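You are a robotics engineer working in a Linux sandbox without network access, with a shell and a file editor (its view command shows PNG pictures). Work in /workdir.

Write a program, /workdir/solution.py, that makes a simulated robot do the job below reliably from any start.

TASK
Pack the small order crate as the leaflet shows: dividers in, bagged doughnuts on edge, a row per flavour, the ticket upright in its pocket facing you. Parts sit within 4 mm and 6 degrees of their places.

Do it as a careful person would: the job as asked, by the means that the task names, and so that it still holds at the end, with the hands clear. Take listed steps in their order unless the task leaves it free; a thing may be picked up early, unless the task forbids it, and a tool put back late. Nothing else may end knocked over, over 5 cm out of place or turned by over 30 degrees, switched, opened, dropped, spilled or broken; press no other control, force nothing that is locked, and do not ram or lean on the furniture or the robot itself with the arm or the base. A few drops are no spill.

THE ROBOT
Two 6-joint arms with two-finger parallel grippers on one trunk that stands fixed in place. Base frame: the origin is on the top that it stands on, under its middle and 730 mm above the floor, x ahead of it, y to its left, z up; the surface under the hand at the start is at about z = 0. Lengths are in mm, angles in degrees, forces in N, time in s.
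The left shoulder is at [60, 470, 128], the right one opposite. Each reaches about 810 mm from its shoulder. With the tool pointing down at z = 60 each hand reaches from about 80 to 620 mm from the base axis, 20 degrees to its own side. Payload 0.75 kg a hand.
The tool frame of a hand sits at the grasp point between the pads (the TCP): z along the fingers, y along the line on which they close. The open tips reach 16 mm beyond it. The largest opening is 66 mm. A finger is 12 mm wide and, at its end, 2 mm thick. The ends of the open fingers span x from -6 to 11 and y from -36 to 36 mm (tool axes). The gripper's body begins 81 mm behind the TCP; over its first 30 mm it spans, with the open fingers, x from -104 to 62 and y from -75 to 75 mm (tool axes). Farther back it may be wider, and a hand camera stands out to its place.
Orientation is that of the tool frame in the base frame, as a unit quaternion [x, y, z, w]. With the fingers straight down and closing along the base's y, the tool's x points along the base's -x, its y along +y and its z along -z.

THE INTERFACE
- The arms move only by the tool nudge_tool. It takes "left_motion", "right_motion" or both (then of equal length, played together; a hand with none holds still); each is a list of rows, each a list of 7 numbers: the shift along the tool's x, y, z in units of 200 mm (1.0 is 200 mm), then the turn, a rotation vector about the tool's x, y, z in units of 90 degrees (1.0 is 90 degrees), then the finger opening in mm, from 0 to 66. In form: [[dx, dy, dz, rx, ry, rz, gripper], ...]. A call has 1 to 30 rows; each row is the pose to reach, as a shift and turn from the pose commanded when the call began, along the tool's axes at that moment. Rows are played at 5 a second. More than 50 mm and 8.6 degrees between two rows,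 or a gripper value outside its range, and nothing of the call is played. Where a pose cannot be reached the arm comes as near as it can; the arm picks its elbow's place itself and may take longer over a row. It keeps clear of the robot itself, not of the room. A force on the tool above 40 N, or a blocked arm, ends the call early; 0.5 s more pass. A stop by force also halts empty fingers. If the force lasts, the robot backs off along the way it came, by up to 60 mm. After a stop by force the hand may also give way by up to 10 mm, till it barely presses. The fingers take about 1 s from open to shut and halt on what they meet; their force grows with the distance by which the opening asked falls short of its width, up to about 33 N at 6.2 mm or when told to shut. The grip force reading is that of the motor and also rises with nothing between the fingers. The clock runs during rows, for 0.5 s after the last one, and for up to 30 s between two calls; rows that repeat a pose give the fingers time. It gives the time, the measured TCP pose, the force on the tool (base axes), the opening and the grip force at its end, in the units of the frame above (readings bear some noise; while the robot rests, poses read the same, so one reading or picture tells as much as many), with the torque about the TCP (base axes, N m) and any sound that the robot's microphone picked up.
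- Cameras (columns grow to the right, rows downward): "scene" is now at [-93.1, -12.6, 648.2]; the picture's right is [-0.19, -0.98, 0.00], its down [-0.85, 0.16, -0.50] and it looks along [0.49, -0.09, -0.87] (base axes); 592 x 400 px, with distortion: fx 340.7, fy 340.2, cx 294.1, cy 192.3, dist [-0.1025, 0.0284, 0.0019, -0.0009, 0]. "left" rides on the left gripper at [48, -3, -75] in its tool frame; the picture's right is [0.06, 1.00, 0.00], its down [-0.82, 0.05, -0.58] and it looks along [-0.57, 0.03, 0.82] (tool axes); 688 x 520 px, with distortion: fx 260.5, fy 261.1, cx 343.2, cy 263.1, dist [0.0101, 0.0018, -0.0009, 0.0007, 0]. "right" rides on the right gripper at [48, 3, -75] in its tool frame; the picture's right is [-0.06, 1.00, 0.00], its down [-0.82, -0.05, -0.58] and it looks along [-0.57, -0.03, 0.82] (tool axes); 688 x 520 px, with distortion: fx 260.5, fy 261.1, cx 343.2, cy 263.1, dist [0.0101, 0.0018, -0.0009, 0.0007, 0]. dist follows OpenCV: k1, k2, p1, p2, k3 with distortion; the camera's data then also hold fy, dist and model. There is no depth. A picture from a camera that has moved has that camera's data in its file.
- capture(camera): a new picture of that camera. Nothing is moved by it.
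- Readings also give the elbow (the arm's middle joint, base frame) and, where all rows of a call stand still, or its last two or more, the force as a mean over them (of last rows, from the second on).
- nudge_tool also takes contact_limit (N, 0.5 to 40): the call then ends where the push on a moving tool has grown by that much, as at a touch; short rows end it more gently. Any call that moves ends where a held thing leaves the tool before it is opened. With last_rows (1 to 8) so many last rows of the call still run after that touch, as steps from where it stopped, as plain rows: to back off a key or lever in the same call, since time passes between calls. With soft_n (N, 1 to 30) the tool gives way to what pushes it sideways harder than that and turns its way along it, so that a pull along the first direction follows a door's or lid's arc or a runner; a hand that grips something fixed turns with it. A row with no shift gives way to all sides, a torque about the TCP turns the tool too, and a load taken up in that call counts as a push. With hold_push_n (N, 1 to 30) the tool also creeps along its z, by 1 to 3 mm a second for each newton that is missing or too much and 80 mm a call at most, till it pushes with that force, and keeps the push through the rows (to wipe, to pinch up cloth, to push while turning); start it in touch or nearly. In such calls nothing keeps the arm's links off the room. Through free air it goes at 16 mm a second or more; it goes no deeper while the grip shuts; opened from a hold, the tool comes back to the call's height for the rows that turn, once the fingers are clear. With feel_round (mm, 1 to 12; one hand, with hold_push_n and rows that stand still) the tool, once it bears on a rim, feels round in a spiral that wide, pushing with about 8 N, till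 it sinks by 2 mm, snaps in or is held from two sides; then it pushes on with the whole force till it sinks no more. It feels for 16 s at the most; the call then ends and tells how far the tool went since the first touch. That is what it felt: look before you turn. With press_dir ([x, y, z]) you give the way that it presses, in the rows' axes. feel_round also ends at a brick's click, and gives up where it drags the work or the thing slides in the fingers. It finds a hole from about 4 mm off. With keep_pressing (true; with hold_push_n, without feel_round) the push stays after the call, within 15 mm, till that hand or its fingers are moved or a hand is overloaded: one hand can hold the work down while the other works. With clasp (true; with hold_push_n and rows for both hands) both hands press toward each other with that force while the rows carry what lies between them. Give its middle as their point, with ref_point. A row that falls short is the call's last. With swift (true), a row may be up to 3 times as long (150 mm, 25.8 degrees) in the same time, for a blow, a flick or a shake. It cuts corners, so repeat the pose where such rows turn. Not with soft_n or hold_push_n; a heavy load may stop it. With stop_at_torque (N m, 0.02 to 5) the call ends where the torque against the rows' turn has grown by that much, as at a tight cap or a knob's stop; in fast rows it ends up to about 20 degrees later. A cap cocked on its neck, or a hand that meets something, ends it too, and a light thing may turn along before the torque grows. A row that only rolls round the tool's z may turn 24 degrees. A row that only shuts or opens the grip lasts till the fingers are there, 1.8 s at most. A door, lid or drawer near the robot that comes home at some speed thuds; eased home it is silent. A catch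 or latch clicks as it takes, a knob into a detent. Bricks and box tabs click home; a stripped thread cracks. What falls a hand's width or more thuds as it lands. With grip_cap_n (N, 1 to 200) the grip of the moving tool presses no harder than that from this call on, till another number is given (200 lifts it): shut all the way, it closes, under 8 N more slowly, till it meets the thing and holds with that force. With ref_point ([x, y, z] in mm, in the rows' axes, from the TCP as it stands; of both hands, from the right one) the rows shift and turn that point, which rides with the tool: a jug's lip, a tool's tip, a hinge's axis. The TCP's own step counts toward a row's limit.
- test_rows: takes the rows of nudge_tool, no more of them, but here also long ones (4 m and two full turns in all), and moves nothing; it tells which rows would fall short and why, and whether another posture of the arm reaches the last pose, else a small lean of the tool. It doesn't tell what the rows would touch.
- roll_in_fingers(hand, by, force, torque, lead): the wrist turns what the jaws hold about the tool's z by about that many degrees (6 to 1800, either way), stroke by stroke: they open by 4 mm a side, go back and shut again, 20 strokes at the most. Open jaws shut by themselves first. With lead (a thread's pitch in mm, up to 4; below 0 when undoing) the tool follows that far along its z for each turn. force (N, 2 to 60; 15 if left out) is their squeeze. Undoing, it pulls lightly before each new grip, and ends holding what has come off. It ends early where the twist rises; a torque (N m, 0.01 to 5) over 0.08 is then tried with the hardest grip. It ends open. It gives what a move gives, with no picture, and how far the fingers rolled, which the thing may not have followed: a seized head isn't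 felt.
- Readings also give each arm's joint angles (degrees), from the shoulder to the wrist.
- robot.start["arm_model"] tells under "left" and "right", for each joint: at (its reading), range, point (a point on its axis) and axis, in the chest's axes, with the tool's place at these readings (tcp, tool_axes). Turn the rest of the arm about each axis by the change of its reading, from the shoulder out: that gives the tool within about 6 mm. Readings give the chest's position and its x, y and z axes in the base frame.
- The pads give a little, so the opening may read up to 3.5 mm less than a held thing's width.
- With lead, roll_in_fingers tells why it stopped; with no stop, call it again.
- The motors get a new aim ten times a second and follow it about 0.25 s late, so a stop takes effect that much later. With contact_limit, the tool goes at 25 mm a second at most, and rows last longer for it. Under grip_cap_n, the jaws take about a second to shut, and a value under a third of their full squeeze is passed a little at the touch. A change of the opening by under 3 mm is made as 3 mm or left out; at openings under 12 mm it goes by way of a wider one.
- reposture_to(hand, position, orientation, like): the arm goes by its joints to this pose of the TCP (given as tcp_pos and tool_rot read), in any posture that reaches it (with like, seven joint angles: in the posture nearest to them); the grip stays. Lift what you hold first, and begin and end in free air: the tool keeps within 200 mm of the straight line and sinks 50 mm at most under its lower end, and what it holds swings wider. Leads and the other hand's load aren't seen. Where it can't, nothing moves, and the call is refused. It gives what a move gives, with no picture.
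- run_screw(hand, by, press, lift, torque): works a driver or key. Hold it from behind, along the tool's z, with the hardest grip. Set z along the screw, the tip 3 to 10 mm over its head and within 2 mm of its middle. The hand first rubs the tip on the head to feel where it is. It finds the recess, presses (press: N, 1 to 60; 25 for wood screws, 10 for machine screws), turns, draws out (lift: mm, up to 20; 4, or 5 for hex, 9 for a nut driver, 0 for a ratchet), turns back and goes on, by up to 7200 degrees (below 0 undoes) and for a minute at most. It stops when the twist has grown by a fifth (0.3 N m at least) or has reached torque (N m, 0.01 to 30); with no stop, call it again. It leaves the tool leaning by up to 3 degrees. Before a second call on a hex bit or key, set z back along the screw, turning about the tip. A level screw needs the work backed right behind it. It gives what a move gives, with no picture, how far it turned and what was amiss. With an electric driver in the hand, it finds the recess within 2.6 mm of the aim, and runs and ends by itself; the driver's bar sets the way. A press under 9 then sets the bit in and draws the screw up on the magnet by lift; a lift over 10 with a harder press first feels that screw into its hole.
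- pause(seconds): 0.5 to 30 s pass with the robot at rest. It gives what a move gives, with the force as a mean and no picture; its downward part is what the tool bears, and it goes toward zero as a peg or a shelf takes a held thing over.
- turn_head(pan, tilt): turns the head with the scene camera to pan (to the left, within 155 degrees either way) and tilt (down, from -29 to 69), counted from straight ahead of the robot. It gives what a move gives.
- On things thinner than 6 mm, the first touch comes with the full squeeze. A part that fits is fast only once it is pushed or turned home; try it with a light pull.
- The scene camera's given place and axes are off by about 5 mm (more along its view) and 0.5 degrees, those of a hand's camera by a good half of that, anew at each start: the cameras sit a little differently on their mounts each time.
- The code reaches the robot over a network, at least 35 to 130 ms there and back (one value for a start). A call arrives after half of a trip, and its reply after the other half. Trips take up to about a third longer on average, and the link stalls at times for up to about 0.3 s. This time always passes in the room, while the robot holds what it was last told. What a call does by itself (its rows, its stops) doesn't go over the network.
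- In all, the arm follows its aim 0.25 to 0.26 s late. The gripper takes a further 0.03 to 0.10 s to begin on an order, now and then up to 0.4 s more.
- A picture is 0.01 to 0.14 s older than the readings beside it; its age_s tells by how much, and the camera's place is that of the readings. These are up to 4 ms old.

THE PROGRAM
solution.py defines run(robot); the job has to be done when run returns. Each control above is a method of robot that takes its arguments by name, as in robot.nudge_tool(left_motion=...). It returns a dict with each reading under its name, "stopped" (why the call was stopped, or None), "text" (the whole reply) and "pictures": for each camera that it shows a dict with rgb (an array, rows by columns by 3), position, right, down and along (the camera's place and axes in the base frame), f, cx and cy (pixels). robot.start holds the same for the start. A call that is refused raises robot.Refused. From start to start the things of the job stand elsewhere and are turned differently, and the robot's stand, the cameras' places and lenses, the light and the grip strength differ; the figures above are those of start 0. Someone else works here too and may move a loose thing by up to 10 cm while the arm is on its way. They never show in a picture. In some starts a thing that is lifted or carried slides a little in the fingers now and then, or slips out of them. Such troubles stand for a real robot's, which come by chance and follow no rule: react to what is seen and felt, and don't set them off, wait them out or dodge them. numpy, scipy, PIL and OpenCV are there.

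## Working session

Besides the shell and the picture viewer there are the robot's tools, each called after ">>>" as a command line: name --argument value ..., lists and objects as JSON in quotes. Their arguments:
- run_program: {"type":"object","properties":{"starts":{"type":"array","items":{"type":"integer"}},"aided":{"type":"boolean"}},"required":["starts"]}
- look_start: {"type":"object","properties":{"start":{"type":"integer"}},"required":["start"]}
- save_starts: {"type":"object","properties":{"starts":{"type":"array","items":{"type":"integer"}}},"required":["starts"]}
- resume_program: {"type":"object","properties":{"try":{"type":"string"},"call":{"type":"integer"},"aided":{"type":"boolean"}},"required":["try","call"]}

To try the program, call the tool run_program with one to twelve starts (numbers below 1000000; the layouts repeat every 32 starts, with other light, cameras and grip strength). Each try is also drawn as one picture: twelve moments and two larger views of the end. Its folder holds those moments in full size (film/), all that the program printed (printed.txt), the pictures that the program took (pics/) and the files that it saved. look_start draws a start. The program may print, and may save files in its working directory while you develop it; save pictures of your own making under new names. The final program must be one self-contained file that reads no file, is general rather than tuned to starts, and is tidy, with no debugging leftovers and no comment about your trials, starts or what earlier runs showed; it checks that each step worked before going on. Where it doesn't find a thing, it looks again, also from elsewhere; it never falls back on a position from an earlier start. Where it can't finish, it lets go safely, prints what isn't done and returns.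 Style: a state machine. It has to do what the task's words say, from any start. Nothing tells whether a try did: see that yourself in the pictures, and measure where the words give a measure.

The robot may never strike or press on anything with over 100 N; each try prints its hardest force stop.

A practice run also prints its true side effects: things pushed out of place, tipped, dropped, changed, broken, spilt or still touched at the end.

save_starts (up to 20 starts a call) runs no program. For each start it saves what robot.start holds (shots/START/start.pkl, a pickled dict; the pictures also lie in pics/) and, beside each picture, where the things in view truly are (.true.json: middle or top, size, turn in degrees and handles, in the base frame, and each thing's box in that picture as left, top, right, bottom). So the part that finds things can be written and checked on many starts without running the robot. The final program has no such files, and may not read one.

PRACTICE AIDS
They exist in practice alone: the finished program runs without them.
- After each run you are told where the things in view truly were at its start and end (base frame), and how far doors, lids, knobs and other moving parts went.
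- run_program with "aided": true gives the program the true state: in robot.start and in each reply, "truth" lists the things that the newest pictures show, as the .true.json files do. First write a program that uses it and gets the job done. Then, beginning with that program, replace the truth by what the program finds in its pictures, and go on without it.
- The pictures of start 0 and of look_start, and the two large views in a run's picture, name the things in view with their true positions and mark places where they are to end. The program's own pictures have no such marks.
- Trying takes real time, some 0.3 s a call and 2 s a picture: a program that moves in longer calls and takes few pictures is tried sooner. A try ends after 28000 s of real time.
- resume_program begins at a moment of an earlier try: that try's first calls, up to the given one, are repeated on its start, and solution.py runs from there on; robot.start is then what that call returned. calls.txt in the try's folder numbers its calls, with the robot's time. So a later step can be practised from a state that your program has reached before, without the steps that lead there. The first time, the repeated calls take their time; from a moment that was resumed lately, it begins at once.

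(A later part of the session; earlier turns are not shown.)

```bash
cd /workdir && cat parts/p1_geometry.py parts/p2_kinematics.py parts/p3_vision.py
```

```text
"""Packs the small order crate: dividers, three rows of doughnuts, the ticket.

Lengths are in mm and angles in degrees. A pose is a 4x4 matrix, and a small change of
a pose is a 6-vector (shift, rotation vector) in the axes of that pose.
"""
from collections import namedtuple
from functools import cached_property
from itertools import product

import cv2
import numpy as np
from scipy.optimize import linear_sum_assignment
from scipy.spatial.transform import Rotation

# ---------------------------------------------------------------------------- geometry

X, Y, Z = np.eye(3)
RAD = np.pi / 180
inv = np.linalg.inv
norm = np.linalg.norm


def frame(position=(0, 0, 0), axes=np.eye(3)):
    pose = np.eye(4)
    pose[:3, :3], pose[:3, 3] = axes, position
    return pose


def shift(x=0.0, y=0.0, z=0.0):
    return frame((x, y, z))


def turn(axis, angle):
    """A turn about the x (0), y (1) or z (2) axis."""
    pose = np.eye(4)
    i, j = (axis + 1) % 3, (axis + 2) % 3
    pose[i, i] = pose[j, j] = np.cos(angle * RAD)
    pose[j, i] = np.sin(angle * RAD)
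    pose[i, j] = -pose[j, i]
    return pose


def standing(x, y, z, yaw):
    return shift(x, y, z) @ turn(2, yaw)


def yaw_of(pose):
    return np.arctan2(pose[1, 0], pose[0, 0]) / RAD


def wrap(angle, period=360):
    return (angle + period / 2) % period - period / 2


def apply(pose, points):
    return np.asarray(points, float) @ pose[:3, :3].T + pose[:3, 3]


def moved(change):
    return frame(change[:3], cv2.Rodrigues(np.asarray(change[3:], float) * RAD)[0])


def change_of(pose):
    return np.r_[pose[:3, 3], Rotation.from_matrix(pose[:3, :3]).as_rotvec(degrees=True)]


def between(a, b):
    return change_of(inv(a) @ b)


def carry(pose):
    """The matrix that takes small changes from the axes of `pose` to those it is given in."""
    axes, matrix = pose[:3, :3], np.zeros((6, 6))
    matrix[:3, :3] = matrix[3:, 3:] = axes
    matrix[:3, 3:] = np.cross(pose[:3, 3], axes.T).T * RAD
    return matrix


def spread(*sigmas):
    return np.diag(np.square(sigmas, dtype=float))


def ramp(value, low, high):
    """0 at `low`, 1 at `high`, clipped beyond."""
    return np.clip((value - low) / (high - low), 0, 1)


def unit(vectors):
    return vectors / (norm(vectors, axis=-1, keepdims=True) + 1e-9)


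# ---------------------------------------------------------------------------- the arms' geometry

SIDES = ("left", "right")
SHOULDERS = {"left": np.array([60.0, 470, 128]), "right": np.array([60.0, -470, 128])}
UPPER_ARM, FOREARM, HAND = np.array([59.55, 0, 300]), 300.0, 199.7
JOINT_LOW = np.array([-170, -99, 20, -170, 12, -170])
JOINT_HIGH = np.array([170, 66, 172, 170, 122, 170])
DOWN = turn(1, 180)


def links(side, joints):
    """The frames of the shoulder, the elbow, the wrist and the tool."""
    shoulder = frame(SHOULDERS[side]) @ turn(2, joints[0]) @ turn(1, joints[1])
    elbow = shoulder @ frame(UPPER_ARM) @ turn(1, joints[2])
    wrist = elbow @ shift(z=FOREARM) @ turn(2, joints[3]) @ turn(1, joints[4])
    return shoulder, elbow, wrist, wrist @ turn(2, joints[5]) @ shift(z=HAND)


def tool_at(side, joints):
    return links(side, joints)[-1]


def joints_at(side, tool):
    """The elbow-up posture for a pose of the tool; the arm is stretched where that is too far."""
    wrist = tool[:3, 3] - HAND * tool[:3, 2] - SHOULDERS[side]
    upper, kink = norm(UPPER_ARM), np.arctan2(UPPER_ARM[0], UPPER_ARM[2])
    bend = np.arccos(np.clip((wrist @ wrist - upper ** 2 - FOREARM ** 2) / (2 * upper * FOREARM), -1, 1))
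    lean = np.arctan2(norm(wrist[:2]), wrist[2]) - np.arctan2(FOREARM * np.sin(bend), upper + FOREARM * np.cos(bend))
    waist, shoulder, elbow = np.array([np.arctan2(wrist[1], wrist[0]), lean - kink, bend + kink]) / RAD
    rest = (turn(2, waist) @ turn(1, shoulder + elbow)).T @ tool
    hand = np.arctan2(rest[1, 2], rest[0, 2]), np.arccos(np.clip(rest[2, 2], -1, 1)), np.arctan2(rest[2, 1], -rest[2, 0])
    return np.r_[waist, shoulder, elbow, np.array(hand) / RAD]


def within_limits(joints):
    return bool(((joints > JOINT_LOW) & (joints < JOINT_HIGH)).all())


def reading_of(reply, side):
    return frame(reply[f"{side}_tcp_pos"], Rotation.from_quat(reply[f"{side}_tool_rot"]).as_matrix())


class Calibration:
    """A Kalman filter over what the readings leave out, and over the crate's place.

    For each arm it holds the error of its foot, of its joints' zeros and of its camera's mount,
    and for the head that of its camera's mount.
    """
    ARM = [1.5, 1.5, 1.5, 0.35, 0.35, 0.1, 1.2, 0.5, 0.7, 3.0, 1.0, 2.5, 2.0, 2.3, 3.3, 0.2, 0.2, 0.2]
    FOOT, ZEROS, MOUNT = slice(0, 6), slice(6, 12), slice(12, 18)
    HEAD, CRATE = slice(36, 42), slice(42, 45)
    UNMODELLED = spread(0.6, 0.6, 0.6, 0.13, 0.13, 0.13)

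    def __init__(self, mounts):
        self.mounts = mounts
        self.state = np.zeros(45)
        self.doubt = spread(*self.ARM, *self.ARM, 3.5, 3.5, 7, 0.55, 0.55, 0.5, 1, 1, 1)

    def part(self, side, which):
        return self.state[18 * SIDES.index(side):][which]

    def tool(self, side, joints):
        return moved(self.part(side, self.FOOT)) @ tool_at(side, joints + self.part(side, self.ZEROS))

    def joints(self, side, tool):
        return joints_at(side, inv(moved(self.part(side, self.FOOT))) @ tool) - self.part(side, self.ZEROS)

    def mount(self, side):
        return self.mounts[side] @ moved(self.part(side, self.MOUNT))

    def camera(self, view):
        if view.camera == "scene":
            return view.stated @ moved(self.state[self.HEAD])
        joints = joints_at(view.camera, view.stated @ inv(self.mounts[view.camera]))
        return self.tool(view.camera, joints) @ self.mount(view.camera)

    def correct(self, view):
        view.pose, view.doubt, _ = self.expect(lambda: self.camera(view), self.UNMODELLED)
        return view

    def crate(self):
        x, y, yaw = self.state[self.CRATE]
        return standing(x, y, 0, yaw)

    def set_crate(self, pose, sigma, sigma_yaw):
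        self.state[self.CRATE] = *pose[:2, 3], yaw_of(pose)
        self.doubt[self.CRATE, :] = self.doubt[:, self.CRATE] = 0
        self.loosen_crate(sigma, sigma_yaw)

    def loosen_crate(self, sigma, sigma_yaw):
        self.doubt[self.CRATE, self.CRATE] += spread(sigma, sigma, sigma_yaw)

    def expect(self, model, noise):
        """The pose that `model` gives for the present state, its doubt, and its slopes over the state."""
        pose, slopes = model(), np.zeros((6, len(self.state)))
        for k in range(len(self.state)):
            self.state[k] += 0.01
            slopes[:, k] = between(pose, model()) / 0.01
            self.state[k] -= 0.01
        return pose, slopes @ self.doubt @ slopes.T + noise, slopes

    def learn(self, expected, seen):
        """Takes in a fit that began from what `expect` gave."""
        pose, doubt, slopes = expected
        gain = self.doubt @ slopes.T @ inv(doubt)
        self.state += gain @ between(pose, seen.pose)
        self.doubt -= gain @ (doubt - seen.doubt) @ gain.T


# ---------------------------------------------------------------------------- pictures

TABLE_TINT = np.array([-0.205, -0.095])   # log(red / green), log(blue / green) against grey
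TABLE_GREEN = 105.0


class Balance:
    """One camera's colour cast and brightness, learnt from the table and the grey things."""
    BIN, REACH = 0.0125, 0.8

    def __init__(self):
        self.counts = self.greens = 0

    def correct(self, rgb):
        pixels = cv2.blur(rgb.astype(np.float32), (4, 4))[::4, ::4].reshape(-1, 3)
        pixels = pixels[(pixels.max(1) > 45) & (pixels.max(1) < 245)]
        tint = np.log((pixels[:, [0, 2]] + 8) / (pixels[:, 1:2] + 8))
        bins = dict(bins=round(2 * self.REACH / self.BIN), range=[(-self.REACH, self.REACH)] * 2)
        self.counts = self.counts + np.histogram2d(*tint.T, **bins)[0]
        self.greens = self.greens + np.histogram2d(*tint.T, weights=pixels[:, 1], **bins)[0]
        counts = cv2.GaussianBlur(self.counts, (0, 0), 1.5) + 1e-6
        offset = np.round(TABLE_TINT / self.BIN).astype(int)
        both = np.sqrt(counts) * np.sqrt(np.roll(counts, -offset, (0, 1)))
        peak = np.array(np.unravel_index(both.argmax(), both.shape))
        table = tuple(peak + offset)
        green = cv2.GaussianBlur(self.greens, (0, 0), 1.5)[table] / counts[table]
        red, blue = np.exp(-((peak + 0.5) * self.BIN - self.REACH))
        gains = np.array([red, 1, blue]) * TABLE_GREEN / np.clip(green, 50, 160)
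        return (rgb * gains).astype(np.float32)


class View:
    """A picture with its camera, and maps that tell how much each pixel looks like a material."""

    def __init__(self, camera, picture, balance):
        self.camera = camera
        axes = np.array([picture["right"], picture["down"], picture["along"]], float).T
        self.stated = frame(picture["position"], Rotation.from_matrix(axes).as_matrix())
        self.pose, self.doubt = self.stated, spread(0, 0, 0, 0, 0, 0)
        self.focal = np.array([picture["f"], picture.get("fy", picture["f"])], float)
        self.centre = np.array([picture["cx"], picture["cy"]], float)
        self.dist = np.array(picture.get("dist", [0] * 5), float)
        self.rgb = cv2.GaussianBlur(balance.correct(picture["rgb"]), (0, 0), 0.7)
        self.size = np.array(self.rgb.shape[1::-1])
        self.maps = {}

    def pixels(self, points):
        """Where points, given in the camera's axes, show in the picture."""
        depth = np.maximum(points[..., 2], 1)
        x, y = points[..., 0] / depth, points[..., 1] / depth
        k1, k2, p1, p2, k3 = self.dist
        r = np.minimum(x * x + y * y, 4)
        radial = 1 + r * (k1 + r * (k2 + r * k3))
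        return np.stack([x * radial + 2 * p1 * x * y + p2 * (r + 2 * x * x),
                         y * radial + p1 * (r + 2 * y * y) + 2 * p2 * x * y], -1) * self.focal + self.centre

    def project(self, points):
        return self.pixels(apply(inv(self.pose), points))

    def ground(self, pixels, height):
        """The points at that height which show at these pixels."""
        matrix = np.array([[self.focal[0], 0, self.centre[0]], [0, self.focal[1], self.centre[1]], [0, 0, 1]])
        flat = cv2.undistortPoints(np.asarray(pixels, float).reshape(-1, 1, 2), matrix, self.dist)[:, 0]
        rays = np.c_[flat, np.ones(len(flat))] @ self.pose[:3, :3].T
        return self.pose[:3, 3] + rays * ((height - self.pose[2, 3]) / np.minimum(rays[:, 2:], -1e-3))

    def sample(self, name, pixels, outside=0.0):
        flat = np.asarray(pixels, np.float32).reshape(-1, 2)
        flat = np.r_[flat, np.zeros((-len(flat) % 256 + 256, 2), np.float32)].reshape(-1, 256, 2)
        values = cv2.remap(self[name], flat, None, cv2.INTER_LINEAR, borderValue=outside)
        return values.ravel()[:np.size(pixels) // 2].reshape(np.shape(pixels)[:-1])

    @cached_property
    def tints(self):
        red, green, blue = np.moveaxis(np.log(self.rgb + 8), 2, 0)
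        return red - green, blue - green, self.rgb.max(2)

    def __getitem__(self, name):
        if name not in self.maps:
            self.maps[name] = np.asarray(MAPS[name](self, *self.tints), np.float32)
        return self.maps[name]


def grown(mask, pixels):
    disc = cv2.getStructuringElement(cv2.MORPH_ELLIPSE, (2 * abs(pixels) + 1,) * 2)
    return (cv2.dilate if pixels > 0 else cv2.erode)(np.asarray(mask, np.uint8), disc)


# Each map is made from the view, log(red / green), log(blue / green) and the brightest channel.
MAPS = {
    "light": lambda v, r, b, top: np.log(v.rgb.mean(2) + 15) * 4,
    "bright": lambda v, r, b, top: top / 60,
    "nothing": lambda v, r, b, top: 0 * top,
    "table": lambda v, r, b, top: ramp(r, -0.05, -0.16) * ramp(b, 0.12, 0.0) * ramp(top, 25, 40),
    "not table": lambda v, r, b, top: 1 - v["table"],
    "blue": lambda v, r, b, top: ramp(b - r, 0.3, 0.8) * ramp(r, 0, -0.15),
    "warm": lambda v, r, b, top: ramp(r - b, 0.1, 0.7) * ramp(top, 25, 40),
    "bun": lambda v, r, b, top: ramp(b, -0.15, -0.45) * ramp(r, -0.05, 0.05) * ramp(r, 0.42, 0.28) * ramp(top, 45, 70),
    "strawberry": lambda v, r, b, top: ramp(r, 0.5, 1.0) * ramp(b, 0.45, 0.25),
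    "chocolate": lambda v, r, b, top: (ramp(r + b / 2, 0.03, 0.22) * ramp(r, 0.8, 0.6) * ramp(b, 0.2, 0.05)
                                       * ramp(top, 135, 105) * ramp(top, 18, 30)),
    "pineapple": lambda v, r, b, top: ramp(b, -0.75, -1.5) * ramp(r, 0.45, 0.3),
    "blueberry": lambda v, r, b, top: ramp(b, 0.2, 0.55) * ramp(r, 0, 0.25),
    "wood": lambda v, r, b, top: ramp(r, 0.1, 0.28) * ramp(r, 0.8, 0.65) * ramp(b, -0.1, -0.28) * ramp(b, -1.0, -0.8),
    "paper": lambda v, r, b, top: np.log(v.rgb.min(2) + 15) * 3,
    "coloured": lambda v, r, b, top: ramp(np.hypot(r, b), 0.3, 0.5),
    "robot": lambda v, r, b, top: grown(grown((top < 48) & (np.hypot(r, b) < 0.25), -3), 6),
    "not crate": lambda v, r, b, top: np.maximum(v["robot"], grown(v["coloured"] > 0.5, 2)),
}

# ---------------------------------------------------------------------------- fitting shapes to pictures

# Points on edges of a shape, the edges' directions, the directions in which `feature` is higher
# (zero: either way) and the map that tells where they may be hidden.
Edges = namedtuple("Edges", "points along inward feature cover")
Fit = namedtuple("Fit", "pose doubt score share")


def lines(segments, feature, cover="robot", spacing=5.0):
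    """Edges from (start, end, inward) triples."""
    start, end, inward = np.moveaxis(np.asarray(segments, float).reshape(-1, 3, 3), 1, 0)
    counts = np.maximum(1, np.round(norm(end - start, axis=1) / spacing)).astype(int)
    which = np.repeat(np.arange(len(counts)), counts)
    share = (np.arange(len(which)) - (np.cumsum(counts) - counts)[which] + 0.5) / counts[which]
    return Edges(start[which] + share[:, None] * (end - start)[which], unit(end - start)[which], inward[which], feature, cover)


def outline(corners, eye, feature, spacing=5.0, cover="robot"):
    """The silhouette of the convex body with these corners."""
    middle = corners.mean(0)
    ahead = unit(middle - eye)
    right = unit(np.cross(ahead, [0.3, 0.9, 0.1]))
    sight = (corners - eye) @ np.array([right, np.cross(ahead, right), ahead]).T
    hull = cv2.convexHull((1000 * sight[:, :2] / np.maximum(sight[:, 2:], 1)).astype(np.float32), returnPoints=False)
    start = corners[hull[:, 0]]
    end = np.roll(start, 1, 0)
    return lines(np.stack([start, end, unit(middle - (start + end) / 2)], 1), feature, cover, spacing)


def only(edges, keep):
    return Edges(*(part[keep] for part in edges[:3]), *edges[3:])


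def find_edges(view, edges, pose, reach):
    """Seeks each edge within `reach` pixels across its expected place.

    Gives, for the points in sight, the offsets found, the edges' strengths (0 to 1) and how the
    expected places depend on the pose.
    """
    points = apply(pose, edges.points)
    at = view.pixels(points)
    seen = (points[:, 2] > 15) & (view.sample(edges.cover, at, 1) < 0.5) & (abs(at - view.size / 2) < view.size / 2 - 4).all(1)
    edges, points, at = only(edges, seen), points[seen], at[seen]
    across = unit(view.pixels(points + edges.along @ pose[:3, :3].T) - at)[:, ::-1] * [-1, 1]
    side = np.sign(((view.pixels(points + edges.inward @ pose[:3, :3].T) - at) * across).sum(1))[:, None]
    steps = np.arange(-reach - 1, reach + 1.1, 0.5)
    comb = at[:, None] + steps[:, None] * across[:, None]
    profile, hidden = view.sample(edges.feature, comb), view.sample(edges.cover, comb, 1) > 0
    slope = profile[:, 4:] - profile[:, :-4]
    slope = np.where(side == 0, abs(slope), slope * side) * ~(hidden[:, 4:] | hidden[:, :-4])
    steps = steps[2:-2]
    best = (np.minimum(slope, 0.7) + 0.1 * slope - 0.25 * abs(steps) / reach).argmax(1).clip(1, len(steps) - 2)
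    before, peak, after = (slope[np.arange(len(best)), best + k] for k in (-1, 0, 1))
    offset = steps[best] + 0.5 * np.clip(0.5 * (before - after) / np.minimum(before - 2 * peak + after, -1e-6), -1, 1)
    gain = across * view.focal / points[:, 2:]
    pull = np.c_[gain, -(gain * points[:, :2]).sum(1) / points[:, 2]] @ pose[:3, :3]
    return offset, ramp(peak, 0.1, 0.4), np.c_[pull, np.cross(edges.points, pull) * RAD]


def track(view, shape, pose, guess, weight, reaches):
    """Pulls a pose (in the camera's axes) onto the edges, held to `guess` with `weight`."""
    for reach in reaches:
        found = [find_edges(view, edges, pose, reach) for edges in shape(inv(pose)[:3, 3])]
        offset, strength, slopes = (np.concatenate(part) for part in zip(*found))
        drift, step = between(guess, pose), np.zeros(6)
        for _ in range(4):
            miss = offset - slopes @ step
            trust = strength / (1 + (miss / (0.3 * reach)) ** 2) ** 2 / (1 + 0.6 * reach) ** 2
            known = slopes.T @ (slopes * trust[:, None]) + weight
            step = np.linalg.solve(known, slopes.T @ (trust * offset) - weight @ drift)
        pose = pose @ moved(step)
    match = strength * np.exp(-(miss / (0.5 * reach)) ** 2)
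    score = (match - 0.25).sum() - 0.5 * (drift + step) @ weight @ (drift + step)
    return Fit(pose, inv(known), score, match.sum() / max(len(match), 10))


def fit(view, shape, guess, doubt, rough=None, rounds=2):
    """The best pose, in the camera's axes, of a shape that is expected at `guess` with `doubt`.

    A shape is a function from the eye's place, in the shape's axes, to a list of Edges.
    Rounds of random starts are drawn in turn from the doubt and from near the best pose so far.
    """
    weight, random = inv(doubt), np.random.default_rng(0)
    slopes = np.concatenate([find_edges(view, edges, guess, 2)[2] for edges in shape(inv(guess)[:3, 3])])
    blur = np.sqrt(((slopes @ doubt) * slopes).sum() / max(len(slopes), 1))
    reaches = [reach for reach in (24, 14, 8, 5, 3) if reach <= max(2 * blur, 5)]
    fine = (7, 5, 3, 2, 2) if blur > 3 else (3, 2, 2)
    best = track(view, shape, guess, guess, weight, (*reaches[:-2], *fine))
    for k in range(rounds):
        centre, scale = (best.pose, 0.3) if k % 3 else (guess, 1)
        starts = [track(view, rough or shape, centre @ moved(change), guess, weight, reaches)
                  for change in random.multivariate_normal(np.zeros(6), doubt * scale, 10)]
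        starts = sorted(starts, key=lambda start: -start.score)[:3]
        best = max([best] + [track(view, shape, start.pose, guess, weight, fine) for start in starts], key=lambda f: f.score)
    return best


def locate(view, shape, guess, doubt, rough=None, rounds=2):
    """Like `fit`, but with both poses in the base frame and the camera's own doubt added."""
    guess = inv(view.pose) @ guess
    lever = carry(inv(guess))
    found = fit(view, shape, guess, doubt + lever @ view.doubt @ lever.T, rough, rounds)
    return found._replace(pose=view.pose @ found.pose)


def on_table(sigma, sigma_yaw, sigma_height=0.5):
    """The doubt about a thing that is known to stand upright."""
    return spread(sigma, sigma, sigma_height, 0.3, 0.3, sigma_yaw)
```

```bash
cd /workdir && cat parts/p4_shapes.py parts/p5_search.py
```

```text
# ---------------------------------------------------------------------------- the things' shapes

# The crate's origin is on the table under its middle; x runs along it, y toward the pocket.
CRATE = np.array([125.0, 96.5, 69.0])     # half length, half width, height
WALL, SLOT_X = 3.0, 41.5


def crate_walls():
    """Each wall's outward normal, its direction, its distance from the middle and its half length."""
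    return [(sign * np.eye(3)[k], np.eye(3)[1 - k], CRATE[k], CRATE[1 - k]) for k in (0, 1) for sign in (-1, 1)]


def crate_edges():
    """The rim, the feet of the walls, and the windows and ribs with the normals of their faces."""
    top, rim, feet, detail, faces = Z * CRATE[2], [], [], [], []
    for out, way, far, half in crate_walls():
        rim.append((out * far - way * half + top, out * far + way * half + top, -out))
        rim.append((out * (far - WALL) - way * (half - WALL) + top, out * (far - WALL) + way * (half - WALL) + top, out))
        feet.append((out * far - way * half, out * far + way * half, Z))
        count, pitch, width = (10, 16.05, 12.07) if out[0] else (14, 15.54, 11.66)
        for column, row, face in product((np.arange(count) - (count - 1) / 2) * pitch, range(3), (out, -out)):
            if out[0] or abs(abs(column) - SLOT_X) > 14:
                sill = out * far + (face - out) * WALL / 2 + way * column + Z * (17 + 15.38 * row)
                side, up = way * width / 2, Z * 11.4
                detail += [(sill - side, sill + side, -face), (sill - side + up, sill + side + up, 0 * Z)]
                detail += [(sill + k * side + up / 2, sill + k * side + up, 0 * Z) for k in (-1, 1)]
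                faces += [(face, face), (face, face), (face, -way), (face, way)]
    for x, sign, k in product((-SLOT_X, SLOT_X), (-1, 1), (-1, 1)):
        back, front = sign * (CRATE[1] - WALL), sign * (CRATE[1] - WALL - 7)
        for half, inward in ((6.1, -k * X), (3.9, k * X)):
            detail.append(((x + k * half, back, CRATE[2]), (x + k * half, front, CRATE[2]), inward))
            faces.append((Z, Z))
        for low, (half, face) in product(range(10, 60, 10), ((6.1, -k * X), (2.4, k * X))):
            detail.append(((x + k * half, front, low), (x + k * half, front, low + 10), 0 * Z))
            faces.append((-sign * Y, face))
    return (lines(rim, "light", "not crate"), lines(feet, "not table", "not crate", 8),
            lines(detail, "light", "not crate", 99), np.array(faces))


CRATE_RIM, CRATE_FEET, CRATE_DETAIL, CRATE_FACES = crate_edges()


def crate_outline(eye):
    points = CRATE_FEET.points
    facing = ((abs(points[:, :2]) > CRATE[:2] - 0.1) & (eye[:2] * np.sign(points[:, :2]) > CRATE[:2] + 10)).any(1)
    return [CRATE_RIM, only(CRATE_FEET, facing)]


def crate_shape(eye):
    points = CRATE_DETAIL.points
    sight = unit(eye - points)
    facing = (np.einsum("nij,nj->ni", CRATE_FACES, sight) > [0.2, 0.02]).all(1)
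    at_rim = points[:, :2] + sight[:, :2] * ((CRATE[2] - points[:, 2:]) / np.maximum(sight[:, 2:], 0.01))
    inside = (abs(points[:, :2]) < CRATE[:2] - 1).all(1)
    return crate_outline(eye) + [only(CRATE_DETAIL, facing & (~inside | (abs(at_rim) < CRATE[:2] - WALL).all(1)))]


# The tip, the inner and the outer edge of a finger as its camera sees them; y counts from the pad.
FINGER = np.array([[(10.3, -0.1, 16.55), (4.9, -0.05, 16.85), -Y],
                   [(-3.0, 0.42, 11.6), (-24.44, 6.44, -46.8), -Y],
                   [(9.44, 3.2, 13.24), (18.61, 24.07, -33.41), Y]])


def finger_shape(opening):
    finger = FINGER + np.array([1, 1, 0])[:, None] * Y * opening / 2
    edges = lines(np.r_[finger, finger * [1, -1, 1]], "bright", "nothing", 2.0)
    return lambda eye: [edges]


def box(half_x, half_y, low, high):
    return np.array(list(product((-half_x, half_x), (-half_y, half_y), (low, high))), float)


# A part's origin is its middle; x runs along it, y through its faces and z up.
FLAVOURS = ("strawberry", "chocolate", "pineapple", "blueberry")
DOUGHNUT = box(36, 20.5, -36, 36)
BUN = np.array([(radius * np.cos(angle), side * y, radius * np.sin(angle))
                for radius, y in ((34.0, 4), (31.5, 11), (25, 16), (15, 18.5)) for side in (-1, 1)
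                for angle in np.arange(0, 360, 10) * RAD])
BAND_HALF_WIDTH = 10.5
BAND_FOLD = np.array([(20.0, 20.0), (19.0, 25.0), (16.5, 30.7), (12.0, 35.0)])


def doughnut_shape(flavour):
    """The bun's silhouette and the edges of the band that is folded over its top."""
    fold = np.r_[BAND_FOLD, BAND_FOLD[::-1] * [-1, 1]] @ np.array([Y, Z])
    wing = X * BAND_HALF_WIDTH
    normals = unit(np.cross(X, fold[:-1] - fold[1:]))
    sides = np.array([[(a + k * wing, b + k * wing, -k * X) for k in (-1, 1)] for a, b in zip(fold, fold[1:])])
    folds = np.array([(point - wing, point + wing, inward) for point, inward in zip(fold[1:], -normals[1:] - normals[:-1])])

    def shape(eye):
        facing = (unit(eye - fold[1:]) * normals).sum(1) > 0.05
        bun = outline(BUN, eye, "warm", 3.5)
        bare = (abs(bun.points[:, 0]) > BAND_HALF_WIDTH + 7) | (bun.points[:, 2] < -10)
        band = np.r_[sides[facing].reshape(-1, 3, 3), folds[facing[:-1] != facing[1:]]]
        return [only(bun, bare), lines(band, flavour, spacing=2.5)]
    return shape


DIVIDER, DIVIDER_HOLDER, DIVIDER_PITCH = box(92.5, 2, -38, 38), box(60, 38, -46, -20), 40.0
TICKET, TICKET_BLOCK = box(35, 1, -31, 31), box(41, 20, -39, -15)
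TRAY = box(86, 95, 4, 16)


def divider_shape(eye):
    side = Y * np.sign(eye[1])
    crease = [(2 * side + (-90, 0, 38), 2 * side + (90, 0, 38), -side)] if abs(eye[1]) > 8 else []
    return [outline(DIVIDER, eye, "blue", 3), lines(crease, "light")]


def divider_pair_shape(eye):
    return [edges._replace(points=edges.points + offset)
            for offset in np.outer((-0.5, 0.5), Y * DIVIDER_PITCH) for edges in divider_shape(eye - offset)]


def ticket_shape(eye):
    return [outline(TICKET, eye, "paper", 2)]


def ticket_in_block_shape(eye):
    ticket, block = outline(TICKET, eye, "paper", 2), outline(TICKET_BLOCK, eye, "wood", 3)
    crossing = block.points + (eye - block.points) * (block.points[:, 1:2] / (block.points[:, 1:2] - eye[1] + 1e-9))
    hidden = (block.points[:, 1] * eye[1] < 0) & (abs(eye[1]) > 1) & (abs(crossing) < TICKET[-1] + 2).all(1)
    return [only(ticket, ticket.points[:, 2] > -13), only(block, ~hidden)]


def tray_shape(eye):
    return [outline(TRAY, eye, "not table", 5, "not crate")]


# ---------------------------------------------------------------------------- finding things on the table

CELL = 5.0
GRID = np.stack(np.meshgrid(np.arange(-200, 850, CELL), np.arange(-1000, 800, CELL), [0.0], indexing="ij"), -1)[:, :, 0]


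def upright(pose, height=None):
    return standing(pose[0, 3], pose[1, 3], pose[2, 3] if height is None else height, yaw_of(pose))


def gap(a, b):
    """The distance along the table between two poses."""
    return norm(a[:2, 3] - b[:2, 3])


def covers(body, pose, other):
    """Whether the middle of `other` lies over a box-shaped body."""
    return bool((abs(apply(inv(pose), other[:3, 3])) < body.max(0))[:2].all())


def distinct(fits, apart):
    """The fits from the best down, without those that lie near a better one."""
    kept = []
    for found in sorted(fits, key=lambda f: -f.score):
        if all(gap(found.pose, other.pose) > apart for other in kept):
            kept.append(found)
    return kept


def blobs(view, name, height, least, most=np.inf):
    """The middles of the patches of a material whose areas (mm², at that height) lie in a range."""
    _, _, stats, centres = cv2.connectedComponentsWithStats((view[name] > 0.5).astype(np.uint8))
    if len(centres) < 2:
        return []
    middles = view.ground(centres[1:], height)
    areas = stats[1:, cv2.CC_STAT_AREA] * (apply(inv(view.pose), middles)[:, 2] / view.focal[0]) ** 2
    keep = (areas > least) & (areas < most) & (middles > GRID[0, 0] - Z).all(1) & (middles[:, :2] < GRID[-1, -1, :2]).all(1)
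    return list(middles[keep][np.argsort(-areas[keep])])


def rectangles(view, half_x, half_y, height, count):
    """Poses at which a rectangle of this size best covers something that lies clear on the table."""
    taken = view.sample("not table", view.project(GRID[::2, ::2] + Z * height), 0.5)
    cells = np.stack(np.meshgrid(*[np.arange(-20, 21) * 2 * CELL] * 2, [0.0], indexing="ij"), -1)[:, :, 0]
    yaws, scores = np.arange(0, 180, 10), []
    for yaw in yaws:
        beyond = (abs(apply(turn(2, -yaw), cells)[..., :2]) - (half_x, half_y)).max(-1)
        inside, around = beyond < 0, (beyond > 8) & (beyond < 35)
        scores.append(cv2.filter2D(taken, -1, 2 * inside / inside.sum() - around / around.sum()))
    scores, poses = np.array(scores), []
    for _ in range(count):
        k, i, j = np.unravel_index(scores.argmax(), scores.shape)
        poses.append(standing(*GRID[2 * i, 2 * j], yaws[k]))
        scores[abs(wrap(yaws - yaws[k], 180)) < 35, max(i - 5, 0):i + 6, max(j - 5, 0):j + 6] = 0
    return poses


def find_crate(view):
    fits = [locate(view, crate_outline, seed, on_table(12, 5)) for seed in rectangles(view, 130, 102, 45, 8)]
    best = max(fits, key=lambda f: f.score)
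    return upright(best.pose, 0) if best.score > 25 else None


def shown(view, name, pose, centre, half):
    """How much of a box-shaped spot of a thing shows as that material."""
    spots = np.array(list(product(np.linspace(-1, 1, 4), repeat=3))) * half + centre
    return view.sample(name, view.project(apply(pose, spots))).mean()


def search(view, shape, seeds, doubt, likeness, least, apart):
    """The fits, best first, whose edges and colours together score over `least`."""
    def rated(seed, rounds):
        found = locate(view, shape, seed, doubt, rounds=rounds)
        return found._replace(pose=upright(found.pose, seed[2, 3]), score=found.share * likeness(found.pose))

    fits = [found for found in distinct([rated(seed, 0) for seed in seeds], apart) if found.score > least / 3]
    return [found for found in distinct(fits + [rated(found.pose, 2) for found in fits[:5]], apart) if found.score > least]


def seeds_at(middles, height, step):
    return [standing(x, y, height, yaw) for x, y, _ in middles for yaw in range(0, 180, step)]


def find_trays(view, crate):
    def likeness(pose):
        around = sorted(shown(view, "table", pose, 115 * way, 70 * abs(way[[1, 0, 2]]) + 5 * abs(way)) for way in (X, -X, Y, -Y))
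        return (1 - shown(view, "table", pose, 10 * Z, (75, 85, 0))) * ramp(around[1], 0.05, 0.3)

    seeds = [seed for seed in rectangles(view, 86, 95, 10, 20) if 170 < gap(seed, crate) < 450]
    return search(view, tray_shape, seeds, on_table(14, 6), likeness, 0.35, 160)


def find_doughnuts(view, flavour):
    def likeness(pose):
        shoulders = sorted(shown(view, "bun", pose, (x, 0, 18), (4, 7, 0)) for x in (-22, 22))
        return np.sqrt(shown(view, flavour, pose, 34 * Z, (7, 7, 0)) * np.dot(shoulders, (0.3, 0.7)))

    middles = blobs(view, flavour, 68, 90, 3000)[:14] + blobs(view, flavour, 50, 300, 3000)[:8]
    return search(view, doughnut_shape(flavour), seeds_at(middles, 37, 30), on_table(11, 15, 2), likeness, 0.25, 35)


def divider_offsets(count):
    return DIVIDER_PITCH * (np.arange(count) - (count - 1) / 2)


def find_dividers(view, count):
    """The fits of a group of one or two dividers that stand side by side."""
    def likeness(pose):
        return min(shown(view, "blue", pose, (0, offset, 15), (80, 0, 18)) for offset in divider_offsets(count))

    seeds = seeds_at(blobs(view, "blue", 55, 100)[:5], 46, 15)
    return search(view, divider_pair_shape if count == 2 else divider_shape, seeds, on_table(22, 10), likeness, 0.15, 60)


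def find_tickets(view):
    def likeness(pose):
        side = np.sign(apply(inv(pose), view.pose[:3, 3])[1])
        card = (1 - shown(view, "coloured", pose, 24 * Z, (25, 0, 4))) * ramp(shown(view, "blue", pose, 10 * Z, (50, 30, 20)), 0.04, 0.01)
        return np.sqrt(card * shown(view, "wood", pose, (0, 14 * side, -17), (34, 3, 0)))

    seeds = seeds_at(blobs(view, "wood", 12, 500, 9000)[:10], 39, 30)
    return search(view, ticket_in_block_shape, seeds, on_table(15, 15), likeness, 0.3, 50)
```

```bash
cd /workdir && cat parts/p6_plan.py parts/p7_arm.py
```

```text
# ---------------------------------------------------------------------------- the room

TALLEST, LOW = 280, 10


def cells_of(points):
    return np.clip(np.round((points[..., :2] - GRID[0, 0, :2]) / CELL).astype(int), 0, np.array(GRID.shape[:2]) - 1)


def filled(size, corners):
    return cv2.fillConvexPoly(np.zeros(size, np.uint8), cv2.convexHull(np.round(corners).astype(np.int32)), 1) > 0


def footprint(body, pose):
    return filled(GRID.shape[:2], cells_of(apply(pose, body))[:, ::-1])


def column(x, y, radius, height):
    """A body and its pose."""
    ring = radius * np.array([(np.cos(angle), np.sin(angle), 0) for angle in np.arange(0, 360, 30) * RAD])
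    return np.r_[ring, ring + Z * height], shift(x, y)


ROBOT_FEET = [column(0, 0, 58, 15), column(0, 0, 30, 700),
              *(column(x, y, *size) for x, y, _ in SHOULDERS.values() for size in ((115, 25), (65, 160)))]


def clutter_of(views, bodies):
    """How high anything but these bodies can stand on each cell, going by its outline in the views.

    Only cells that were seen bare get 0. Wide things are taken to lean back, as leaflets do, and
    walls to stand just beyond the table, except behind the robot.
    """
    heights = np.full(GRID.shape[:2], TALLEST)
    for view in views:
        known = np.maximum(grown(grown(view["robot"], -9), 9), view["table"] > 0.5)
        for body, pose in bodies + ROBOT_FEET:
            corners = apply(inv(view.pose) @ pose, body)
            if corners[:, 2].min() > 30:
                known = np.maximum(known, grown(filled(known.shape, view.pixels(corners)), 5))
        view.maps["known"] = grown(known, -2).astype(np.float32)
        for height in range(0, TALLEST, LOW):
            unsure = heights > height
            clear = view.sample("known" if height else "table", view.project(GRID[unsure] + Z * height)) > 0.5
            heights[unsure] = np.where(clear, height, heights[unsure])
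    rows, columns = np.nonzero(grown(grown(heights == 0, -3), 3))
    table, room = np.zeros((2, *heights.shape), bool)
    table[rows.min() + 3:rows.max() - 2, columns.min() + 3:columns.max() - 2] = True
    room[:rows.max() + 5, max(columns.min() - 4, 0):columns.max() + 5] = True
    taken = grown(grown((heights > LOW) & table, -1), 1) > 0
    rank = np.arange(len(heights))[:, None]
    depth = (rank - np.maximum.accumulate(rank * ~taken, 0)) * CELL
    limit = np.where(grown(grown(taken, -10), 14), 30 + 1.5 * depth, 130) * taken
    return np.where(room, np.minimum(heights, np.maximum(limit, LOW)), 1000)


class Room:
    """Tells how far balls, given as rows of x, y, z and radius, are from everything that stands about."""

    def __init__(self, clutter, bodies):
        heights = clutter.copy()
        for body, pose in bodies + ROBOT_FEET:
            heights = np.maximum(heights, footprint(body, pose) * apply(pose, body)[:, 2].max())
        self.heights = np.ceil(heights / LOW) * LOW
        self.levels = np.unique(self.heights)
        self.distances = np.stack([signed_distance(self.heights >= level) for level in self.levels], -1)

    def clearance(self, balls):
        aside, above = self.distances[tuple(cells_of(balls).T)], balls[:, 2:3] - self.levels
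        distances = np.where((aside > 0) & (above > 0), np.hypot(aside, above), np.maximum(aside, above))
        return (distances.min(1) - balls[:, 3]).min()


def signed_distance(mask):
    outside, inside = (cv2.distanceTransform(part.astype(np.uint8), cv2.DIST_L2, 5) for part in (~mask, mask))
    return np.clip(np.where(mask, 0.5 - inside, outside - 0.5), -400, 400) * CELL


GRIPPER_BALLS = np.array([*((x, y, -98, 19) for x in (-13, 16) for y in (-56, -20, 20, 56)),
                          (-85, 0, -102, 22), (-50, 0, -115, 22), (45, 0, -92, 18),
                          *((0, side * y, z, radius) for side in (-1, 1) for y, z, radius in ((48, -68, 16), (40, -42, 11))),
                          (0, 0, -145, 36), (0, 0, -200, 38)], float)


def balls_of(side, joints, load):
    """The arm as balls; `load` holds more of them, in the tool's axes."""
    shoulder, elbow, wrist, tool = links(side, joints)
    corner = apply(shoulder, Z * UPPER_ARM[2])
    limbs = [(shoulder[:3, 3] + corner) / 2, corner, *np.linspace(elbow[:3, 3], wrist[:3, 3], 6)[:-1]]
    hand = np.r_[GRIPPER_BALLS, load]
    return np.r_[np.c_[limbs, np.full(len(limbs), 32)], np.c_[apply(tool, hand[:, :3]), hand[:, 3]]]


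# ---------------------------------------------------------------------------- the job's parts and their places

PINCH = np.array([5.0, 0, 13])      # where the pads press, in the tool's axes
SAME, HALF_TURN = np.eye(4), turn(2, 180)
CARRYING_HEIGHT = 103.0             # of a carried part's foot
POCKET_FAR = -90                    # the crate's yaw when its pocket is on the far side
NO_LOAD = np.zeros((0, 4))

# A hold is a pose of the tool in a part's axes; a `square` one has the pads flat on the part's faces.
Hold = namedtuple("Hold", "tool square cost")
Kind = namedtuple("Kind", "name body shape holds turns width opening force")
Place = namedtuple("Place", "name kind pose mouth")


def holds_at(pinch, leans, tilts=(0,), turns=(SAME, HALF_TURN), spins=(SAME,)):
    return [Hold(side @ shift(*pinch) @ spin @ turn(0, tilt) @ turn(1, -lean) @ DOWN @ frame(-PINCH), tilt == 0,
                 (lean / 35) ** 2 * (1 if lean > 0 else 2) + (tilt / 15) ** 2)
            for side, spin, tilt, lean in product(turns, spins, tilts, leans)]


DOUGHNUT_HOLDS = holds_at((0, 0, 18), (0, 10, 20, 30, -12, -24), (0, -10, 10, -20, 20))
KINDS = {kind.name: kind for kind in (
    Kind("crate", box(125, 100, 0, 73), crate_shape, holds_at((0, -95, 45), (0,), turns=(SAME,), spins=(SAME, HALF_TURN)),
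         (SAME,), 3, 22, 200),
    Kind("divider", DIVIDER, divider_shape, holds_at((-42, 0, 24), (0, 10, 20, 30)), (SAME, HALF_TURN), 4, 22, 200),
    Kind("ticket", TICKET, ticket_shape, holds_at((-8, 0, 19), range(0, 60, 5)), (SAME,), 2, 22, 200),
    *(Kind(name, DOUGHNUT, doughnut_shape(name), DOUGHNUT_HOLDS, (SAME, HALF_TURN), 41, 56, 4) for name in FLAVOURS))}

# The leaflet's steps in order, each with its places in the crate's axes.
STEPS = [[Place(f"the {name} divider", KINDS["divider"], standing(x, 0, 41.3, 90), 69)
          for name, x in (("left", -SLOT_X), ("right", SLOT_X))],
         *([Place(f"the {name} {flavour} doughnut", KINDS[flavour], standing(x, y, 39.3, 0), 79)
            for name, y in (("near", -57), ("middle", 0), ("far", 57))] for flavour, x in zip(FLAVOURS, (-83, 0, 83))),
         [Place("the ticket", KINDS["ticket"], standing(0, 98.6, 79, 0), 73)]]


class Part:
    """A loose thing on the table, with the holds that have failed on it."""

    def __init__(self, kind, pose):
        self.kind, self.pose, self.failed = kind, pose, []


def load_of(kind, tool):
    """A part as balls in the tool's axes, where `tool` is the tool's pose in the part's."""
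    low, high = kind.body.min(0), kind.body.max(0)
    radius = (high[2] - low[2]) / 2
    spans = [np.linspace(-half, half, int(half / radius) + 1 + (half > 0)) for half in np.maximum(high[:2] - 0.9 * radius, 0)]
    centres = apply(inv(tool), list(product(*spans, [low[2] + radius])))
    return np.c_[centres, np.full(len(centres), radius)]


def rise_of(kind, pose):
    """How far a part must go up to be carried over the others."""
    return CARRYING_HEIGHT - pose[2, 3] - kind.body[:, 2].min() + 30 * (kind.name == "crate")


# ---------------------------------------------------------------------------- planning

# `goal` is where the part is put; without a `place`, that is a stop on the table.
Plan = namedtuple("Plan", "cost side part hold goal place")
NO_PLAN = Plan(np.inf, None, None, None, None, None)
RELAY_COST, HOPELESS = 3.0, 40.0


def cheapest(plans):
    return min(plans, key=lambda plan: plan.cost, default=NO_PLAN)


class Planner:
    """Weighs the ways to move a part by how near they come to things and to the joints' ends."""

    def __init__(self, calibration, room):
        self.calibration, self.room = calibration, room

    def strain(self, side, joints, load=NO_LOAD):
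        slack = np.minimum(joints - JOINT_LOW, JOINT_HIGH - joints)
        if slack.min() < 0:
            return np.inf
        clearance = self.room.clearance(balls_of(side, joints + self.calibration.part(side, Calibration.ZEROS), load))
        return 2 * (ramp(slack, 14, 0) ** 2).sum() + (max(15 - clearance, 0) / 7) ** 2

    def strain_at(self, side, tool, load=NO_LOAD):
        return self.strain(side, self.calibration.joints(side, tool), load)

    def above(self, side, tool, rise, load=NO_LOAD):
        """The cost and the pose of the tool that much higher, tipped along the arm if that is easier."""
        high, best = shift(z=rise) @ tool, (np.inf, None)
        across = unit(np.cross(high[:3, 3] - SHOULDERS[side], Z))
        for tip in (0, 10, -10, 20, -20, 30):
            if best[0] > (tip / 20) ** 2:
                tipped = high @ moved(np.r_[0, 0, 0, tip * across @ high[:3, :3]])
                best = min(best, ((tip / 20) ** 2 + self.strain_at(side, tipped, load), tipped), key=lambda pair: pair[0])
        return best

    def on_table(self, side, kind, pose, hold):
        """The cost of taking a part up, or putting it down, outside the crate."""
        tool = pose @ hold.tool
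        cost = self.strain_at(side, tool)
        return cost if cost > HOPELESS else cost + self.above(side, tool, rise_of(kind, pose), load_of(kind, hold.tool))[0]

    def in_crate(self, side, kind, pose, hold):
        tool = pose @ hold.tool
        cost = self.strain_at(side, shift(z=rise_of(kind, pose)) @ tool, load_of(kind, hold.tool))
        return cost if cost > HOPELESS else cost + self.strain_at(side, tool)

    def takings(self, part, square):
        """The ways to take a part up, as plans with no goal yet."""
        plans = [Plan(hold.cost + self.on_table(side, part.kind, part.pose, hold)
                      + 4 * sum(side == other and hold is tried for other, tried in part.failed), side, part, hold, None, None)
                 for side, hold in product(SIDES, part.kind.holds) if hold.square or not square]
        return [plan for plan in plans if plan.cost < HOPELESS]

    def packing(self, takings, place, crate):
        """The best of these takings carried on into a place."""
        goals = [crate @ place.pose @ side for side in place.kind.turns]
        return cheapest(plan._replace(cost=plan.cost + self.in_crate(plan.side, place.kind, goal, plan.hold), goal=goal, place=place)
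                        for plan in takings for goal in goals)

    def setting_down(self, plan, pose):
        return cheapest(plan._replace(cost=plan.cost + self.on_table(plan.side, plan.part.kind, goal, plan.hold), goal=goal)
                        for goal in (pose @ side for side in plan.part.kind.turns))

    def relay(self, part, place, crate):
        """The best way to put a part where an arm can take it on to its place."""
        firsts = [cheapest(plan for plan in self.takings(part, False) if plan.side == side) for side in SIDES]
        space = signed_distance(self.room.heights > 0)[::6, ::6].ravel()
        spots, plans = GRID[::6, ::6].reshape(-1, 3), []
        for first, second in product([plan for plan in firsts if plan.side], SIDES):
            stretch = sum(((norm((spots - SHOULDERS[side])[:, :2], axis=1) - 380) / 150) ** 4 for side in (first.side, second))
            rank = np.where(space > 50, stretch + 3 * ramp(space, 90, 50), np.inf)
            for k, yaw in product(np.argsort(rank)[:4], (0, 45, 90, 135)):
                stop = Part(part.kind, standing(*spots[k, :2], 36, yaw))
                plan = self.setting_down(first, stop.pose) if rank[k] < np.inf else NO_PLAN
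                if plan.cost < cheapest(plans).cost:
                    onward = self.packing([way for way in self.takings(stop, True) if way.side == second], place, crate)
                    plans.append(plan._replace(cost=plan.cost + onward.cost + ramp(space[k], 90, 50)))
        return cheapest(plans)

    def next_move(self, parts, places, crate):
        """The easiest move of the best pairing of parts and places."""
        takings = [self.takings(part, True) for part in parts]
        plans = [[self.packing(ways, place, crate) for place in places] for ways in takings]
        costs = np.array([[min(plan.cost, HOPELESS, 2 * RELAY_COST + cheapest(ways).cost) for plan in row]
                          for ways, row in zip(takings, plans)])
        i, j = min(zip(*linear_sum_assignment(costs)), key=lambda pair: plans[pair[0]][pair[1]].cost)
        if plans[i][j].cost > RELAY_COST and places[j].kind.name in FLAVOURS:
            relay = self.relay(parts[i], places[j], crate)
            if relay.cost + RELAY_COST < plans[i][j].cost:
                return relay
        return plans[i][j]

    def turning(self, crate, tickets):
        """The best way to put the crate on a bare spot with its pocket on the far side."""
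        bare = (self.room.heights == 0) | grown(footprint(crate.kind.body, crate.pose), 1) & (self.room.heights <= LOW)
        spots = {}
        for yaw in (POCKET_FAR, POCKET_FAR - 7, POCKET_FAR + 7):
            outline_cells = footprint(crate.kind.body, standing(*GRID[30, 30], yaw))[:61, :61].astype(np.uint8)
            space = cv2.erode(signed_distance(~bare), outline_cells)[::2, ::2]
            rank = 6 * ramp(space, 25, 0) ** 2 + (norm(GRID[::2, ::2] - (250, -40, 0), axis=-1) / 150) ** 2 + abs(yaw - POCKET_FAR) / 10
            spots.update({(*spot, yaw): cost for spot, cost in zip(GRID[::2, ::2][space > 0], rank[space > 0])})
        takings, plans = self.takings(crate, True), []
        ticket_ways = [way for ticket in tickets for way in self.takings(ticket, True)]
        for spot in sorted(spots, key=spots.get)[:45:3]:
            pose = standing(*spot)
            plan = cheapest(self.setting_down(way, pose) for way in takings)
            onward = min(self.packing(ticket_ways, STEPS[-1][0], pose).cost, 10)
            plans.append(plan._replace(cost=plan.cost + onward + spots[spot]))
        return cheapest(plans)

    def route(self, side, start, end, load=NO_LOAD):
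        """The postures through which to go from one to another."""
        def detours(joints):
            lifted = self.calibration.joints(side, shift(z=60) @ self.calibration.tool(side, joints))
            tucked = [np.array([joints[0], *middle, joints[5]]) for middle in ((-10, 90, 0, 100), (12, 68, 0, 100))]
            return [[], [lifted]] + [[posture] for posture in tucked] + [[lifted, tucked[0]]]

        def cost(postures):
            stages = [np.linspace(a, b, int(abs(b - a).max() / 5) + 2)[1:] for a, b in zip([start] + postures, postures)]
            return sum(0.02 + self.strain(side, joints, load) for joints in np.concatenate(stages)[:-1])

        best = (cost([end]), [end])
        for first, last in product(detours(start), detours(end)):
            if best[0] > 1 + 0.004 * abs(end - start).max():
                best = min(best, (cost(first + last[::-1] + [end]), first + last[::-1] + [end]), key=lambda pair: pair[0])
        return best[1]


# ---------------------------------------------------------------------------- moving an arm

class Trouble(Exception):
    """A step did not go as it should."""


class Arm:
    """Moves one arm through joint angles, with commands that lead by what the soft joints lag."""
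    ROW = np.array([200.0, 200, 200, 90, 90, 90])

    def __init__(self, robot, side, calibration):
        self.robot, self.side, self.calibration = robot, side, calibration
        self.reply, self.command = robot.start, None
        self.opening = float(np.clip(self.width, 0, 66))
        self.goal = self.joints
        self.heading = np.zeros(6, int)
        self.farthest = self.goal
        self.trim = np.zeros((3, 6))

    @property
    def joints(self):
        return joints_at(self.side, reading_of(self.reply, self.side))

    @property
    def tool(self):
        return self.calibration.tool(self.side, self.joints)

    @property
    def width(self):
        return self.reply[f"{self.side}_grip_width"]

    def lag(self, joints, heading):
        """How far the joints come to rest from their command, by the way in which they last moved."""
        shoulder, *others = links(self.side, joints)
        radii = [(link[:2, 3] - shoulder[:2, 3]) @ (shoulder[1, 1], -shoulder[0, 1]) for link in others]
        lever = np.dot(radii, (0.5, 0.6, 0.4)) / 500
        up = np.array([-0.17, -0.8 + 0.95 * lever, -0.05, -0.22, -0.2, -0.27]) + self.trim[1]
        down = np.array([0.22, 0.65 + 1.6 * lever, 0.85, 0.22, 0.35, 0.27]) + self.trim[-1]
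        return (up + down) / 2 + heading * (up - down) / 2

    def take_command(self):
        """Makes the commanded pose known, which it is not at first or after a stop."""
        self.goal = self.farthest = self.joints
        self.heading[:] = 0
        self.command = tool_at(self.side, self.goal - self.lag(self.goal, 0))
        self.reply = self.robot.reposture_to(hand=self.side, position=self.command[:3, 3].tolist(),
                                             orientation=Rotation.from_matrix(self.command[:3, :3]).as_quat().tolist(),
                                             like=list(self.reply[f"{self.side}_joint angles"]))

    def send(self, poses, **options):
        """Plays commanded poses, in as many rows and calls as they need."""
        steps = []
        for start, end in zip([self.command] + poses, poses):
            change = between(start, end)
            count = int(max(norm(change[:3]) / 48, norm(change[3:]) / 8.3)) + 1
            steps += [start @ moved(change * (k + 1) / count) for k in range(count)]
        for first in range(0, len(steps), 30):
            batch = steps[first:first + 30]
            rows = [[*(between(self.command, pose) / self.ROW).tolist(), self.opening] for pose in batch]
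            self.reply = self.robot.nudge_tool(**{f"{self.side}_motion": rows}, **options)
            self.command = batch[-1]
            reasons = [f"{key}: {value}" for key, value in self.reply.items() if value and (key == "stopped" or "reach" in key or "short" in key)]
            if reasons:
                self.command = None
                raise Trouble(f"the {self.side} arm was stopped ({'; '.join(reasons)})")

    def follow(self, path, free=True, **options):
        """Goes through these joint angles; in `free` air the miss at the end corrects the lag."""
        if self.command is None:
            self.take_command()
        poses, runs = [], np.zeros(6)
        for joints in path:
            onward = (joints - self.farthest) * self.heading > 0
            turning = ~onward & (abs(joints - self.farthest) > 0.06)
            self.heading = np.where(turning, np.sign(joints - self.farthest), self.heading).astype(int)
            self.farthest = np.where(onward | turning, joints, self.farthest)
            runs = np.where(turning, 0, runs) + abs(joints - self.goal)
            self.goal = joints
            poses.append(tool_at(self.side, joints - self.lag(joints, self.heading * (runs > 0.06))))
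        self.send(poses, **options)
        if free:
            self.trim[self.heading, np.arange(6)] += 0.3 * np.clip(self.joints - self.goal, -0.5, 0.5) * (runs > 0.5)

    def travel(self, postures, pace=1.0):
        """Goes through postures with a soft start and end."""
        if self.command is None:
            self.take_command()
        postures = np.array([self.goal, *postures])
        lengths = np.r_[0, np.cumsum([np.linalg.norm((b - a) / [3.5, 4, 5, 8, 6, 7]) + 1e-6 for a, b in zip(postures, postures[1:])])]
        count = int(lengths[-1] / pace) + 5
        speeds = np.minimum(1, np.minimum(np.arange(1, count + 1) / 3, (np.arange(count, 0, -1) / 4) ** 2))
        marks = np.cumsum(speeds) / speeds.sum() * lengths[-1]
        self.follow(np.array([np.interp(marks, lengths, angles) for angles in postures.T]).T)

    def glide(self, tool, pace=6.0, **options):
        """Goes in a straight line, `pace` mm to the row."""
        if self.command is None:
            self.take_command()
        start = self.calibration.tool(self.side, self.goal)
        change = between(start, tool)
        count = int(max(norm(change[:3]), 4 * norm(change[3:])) / pace) + 1
        shares = np.r_[np.arange(1, count), count - 0.35, count] / count
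        self.follow([self.calibration.joints(self.side, start @ moved(change * share)) for share in shares], **options)

    def settle(self, tool, rise=14.0):
        """Comes down onto a pose with every joint moving as it will in going on down."""
        goal = self.calibration.joints(self.side, tool)
        down = goal - self.calibration.joints(self.side, shift(z=rise) @ tool)
        way = np.where(down < -0.05, -1, 1) * np.maximum(abs(down), 0.7)
        self.travel([goal - way], 0.5)
        self.follow([goal - way * share for share in (0.75, 0.5, 0.25, 0.08, 0)])

    def lower(self, tool, slack):
        """Goes down to a pose, pressing lightly if need be; tells whether it came within `slack` of it."""
        for press in (1, 5, 9):
            self.glide(shift(z=-press) @ tool, 4, free=False)
            if self.tool[2, 3] - tool[2, 3] < slack:
                return True
        return False

    def rest(self):
        """Stops pushing on whatever the hand touches."""
        self.goal = self.farthest = self.joints
        self.heading[:] = 0
        self.follow([self.goal], free=False)

    def grip(self, opening, force=200):
        if self.command is None:
            self.take_command()
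        self.opening = float(opening)
        self.send([self.command] * 2, grip_cap_n=force)
        return self.width
```

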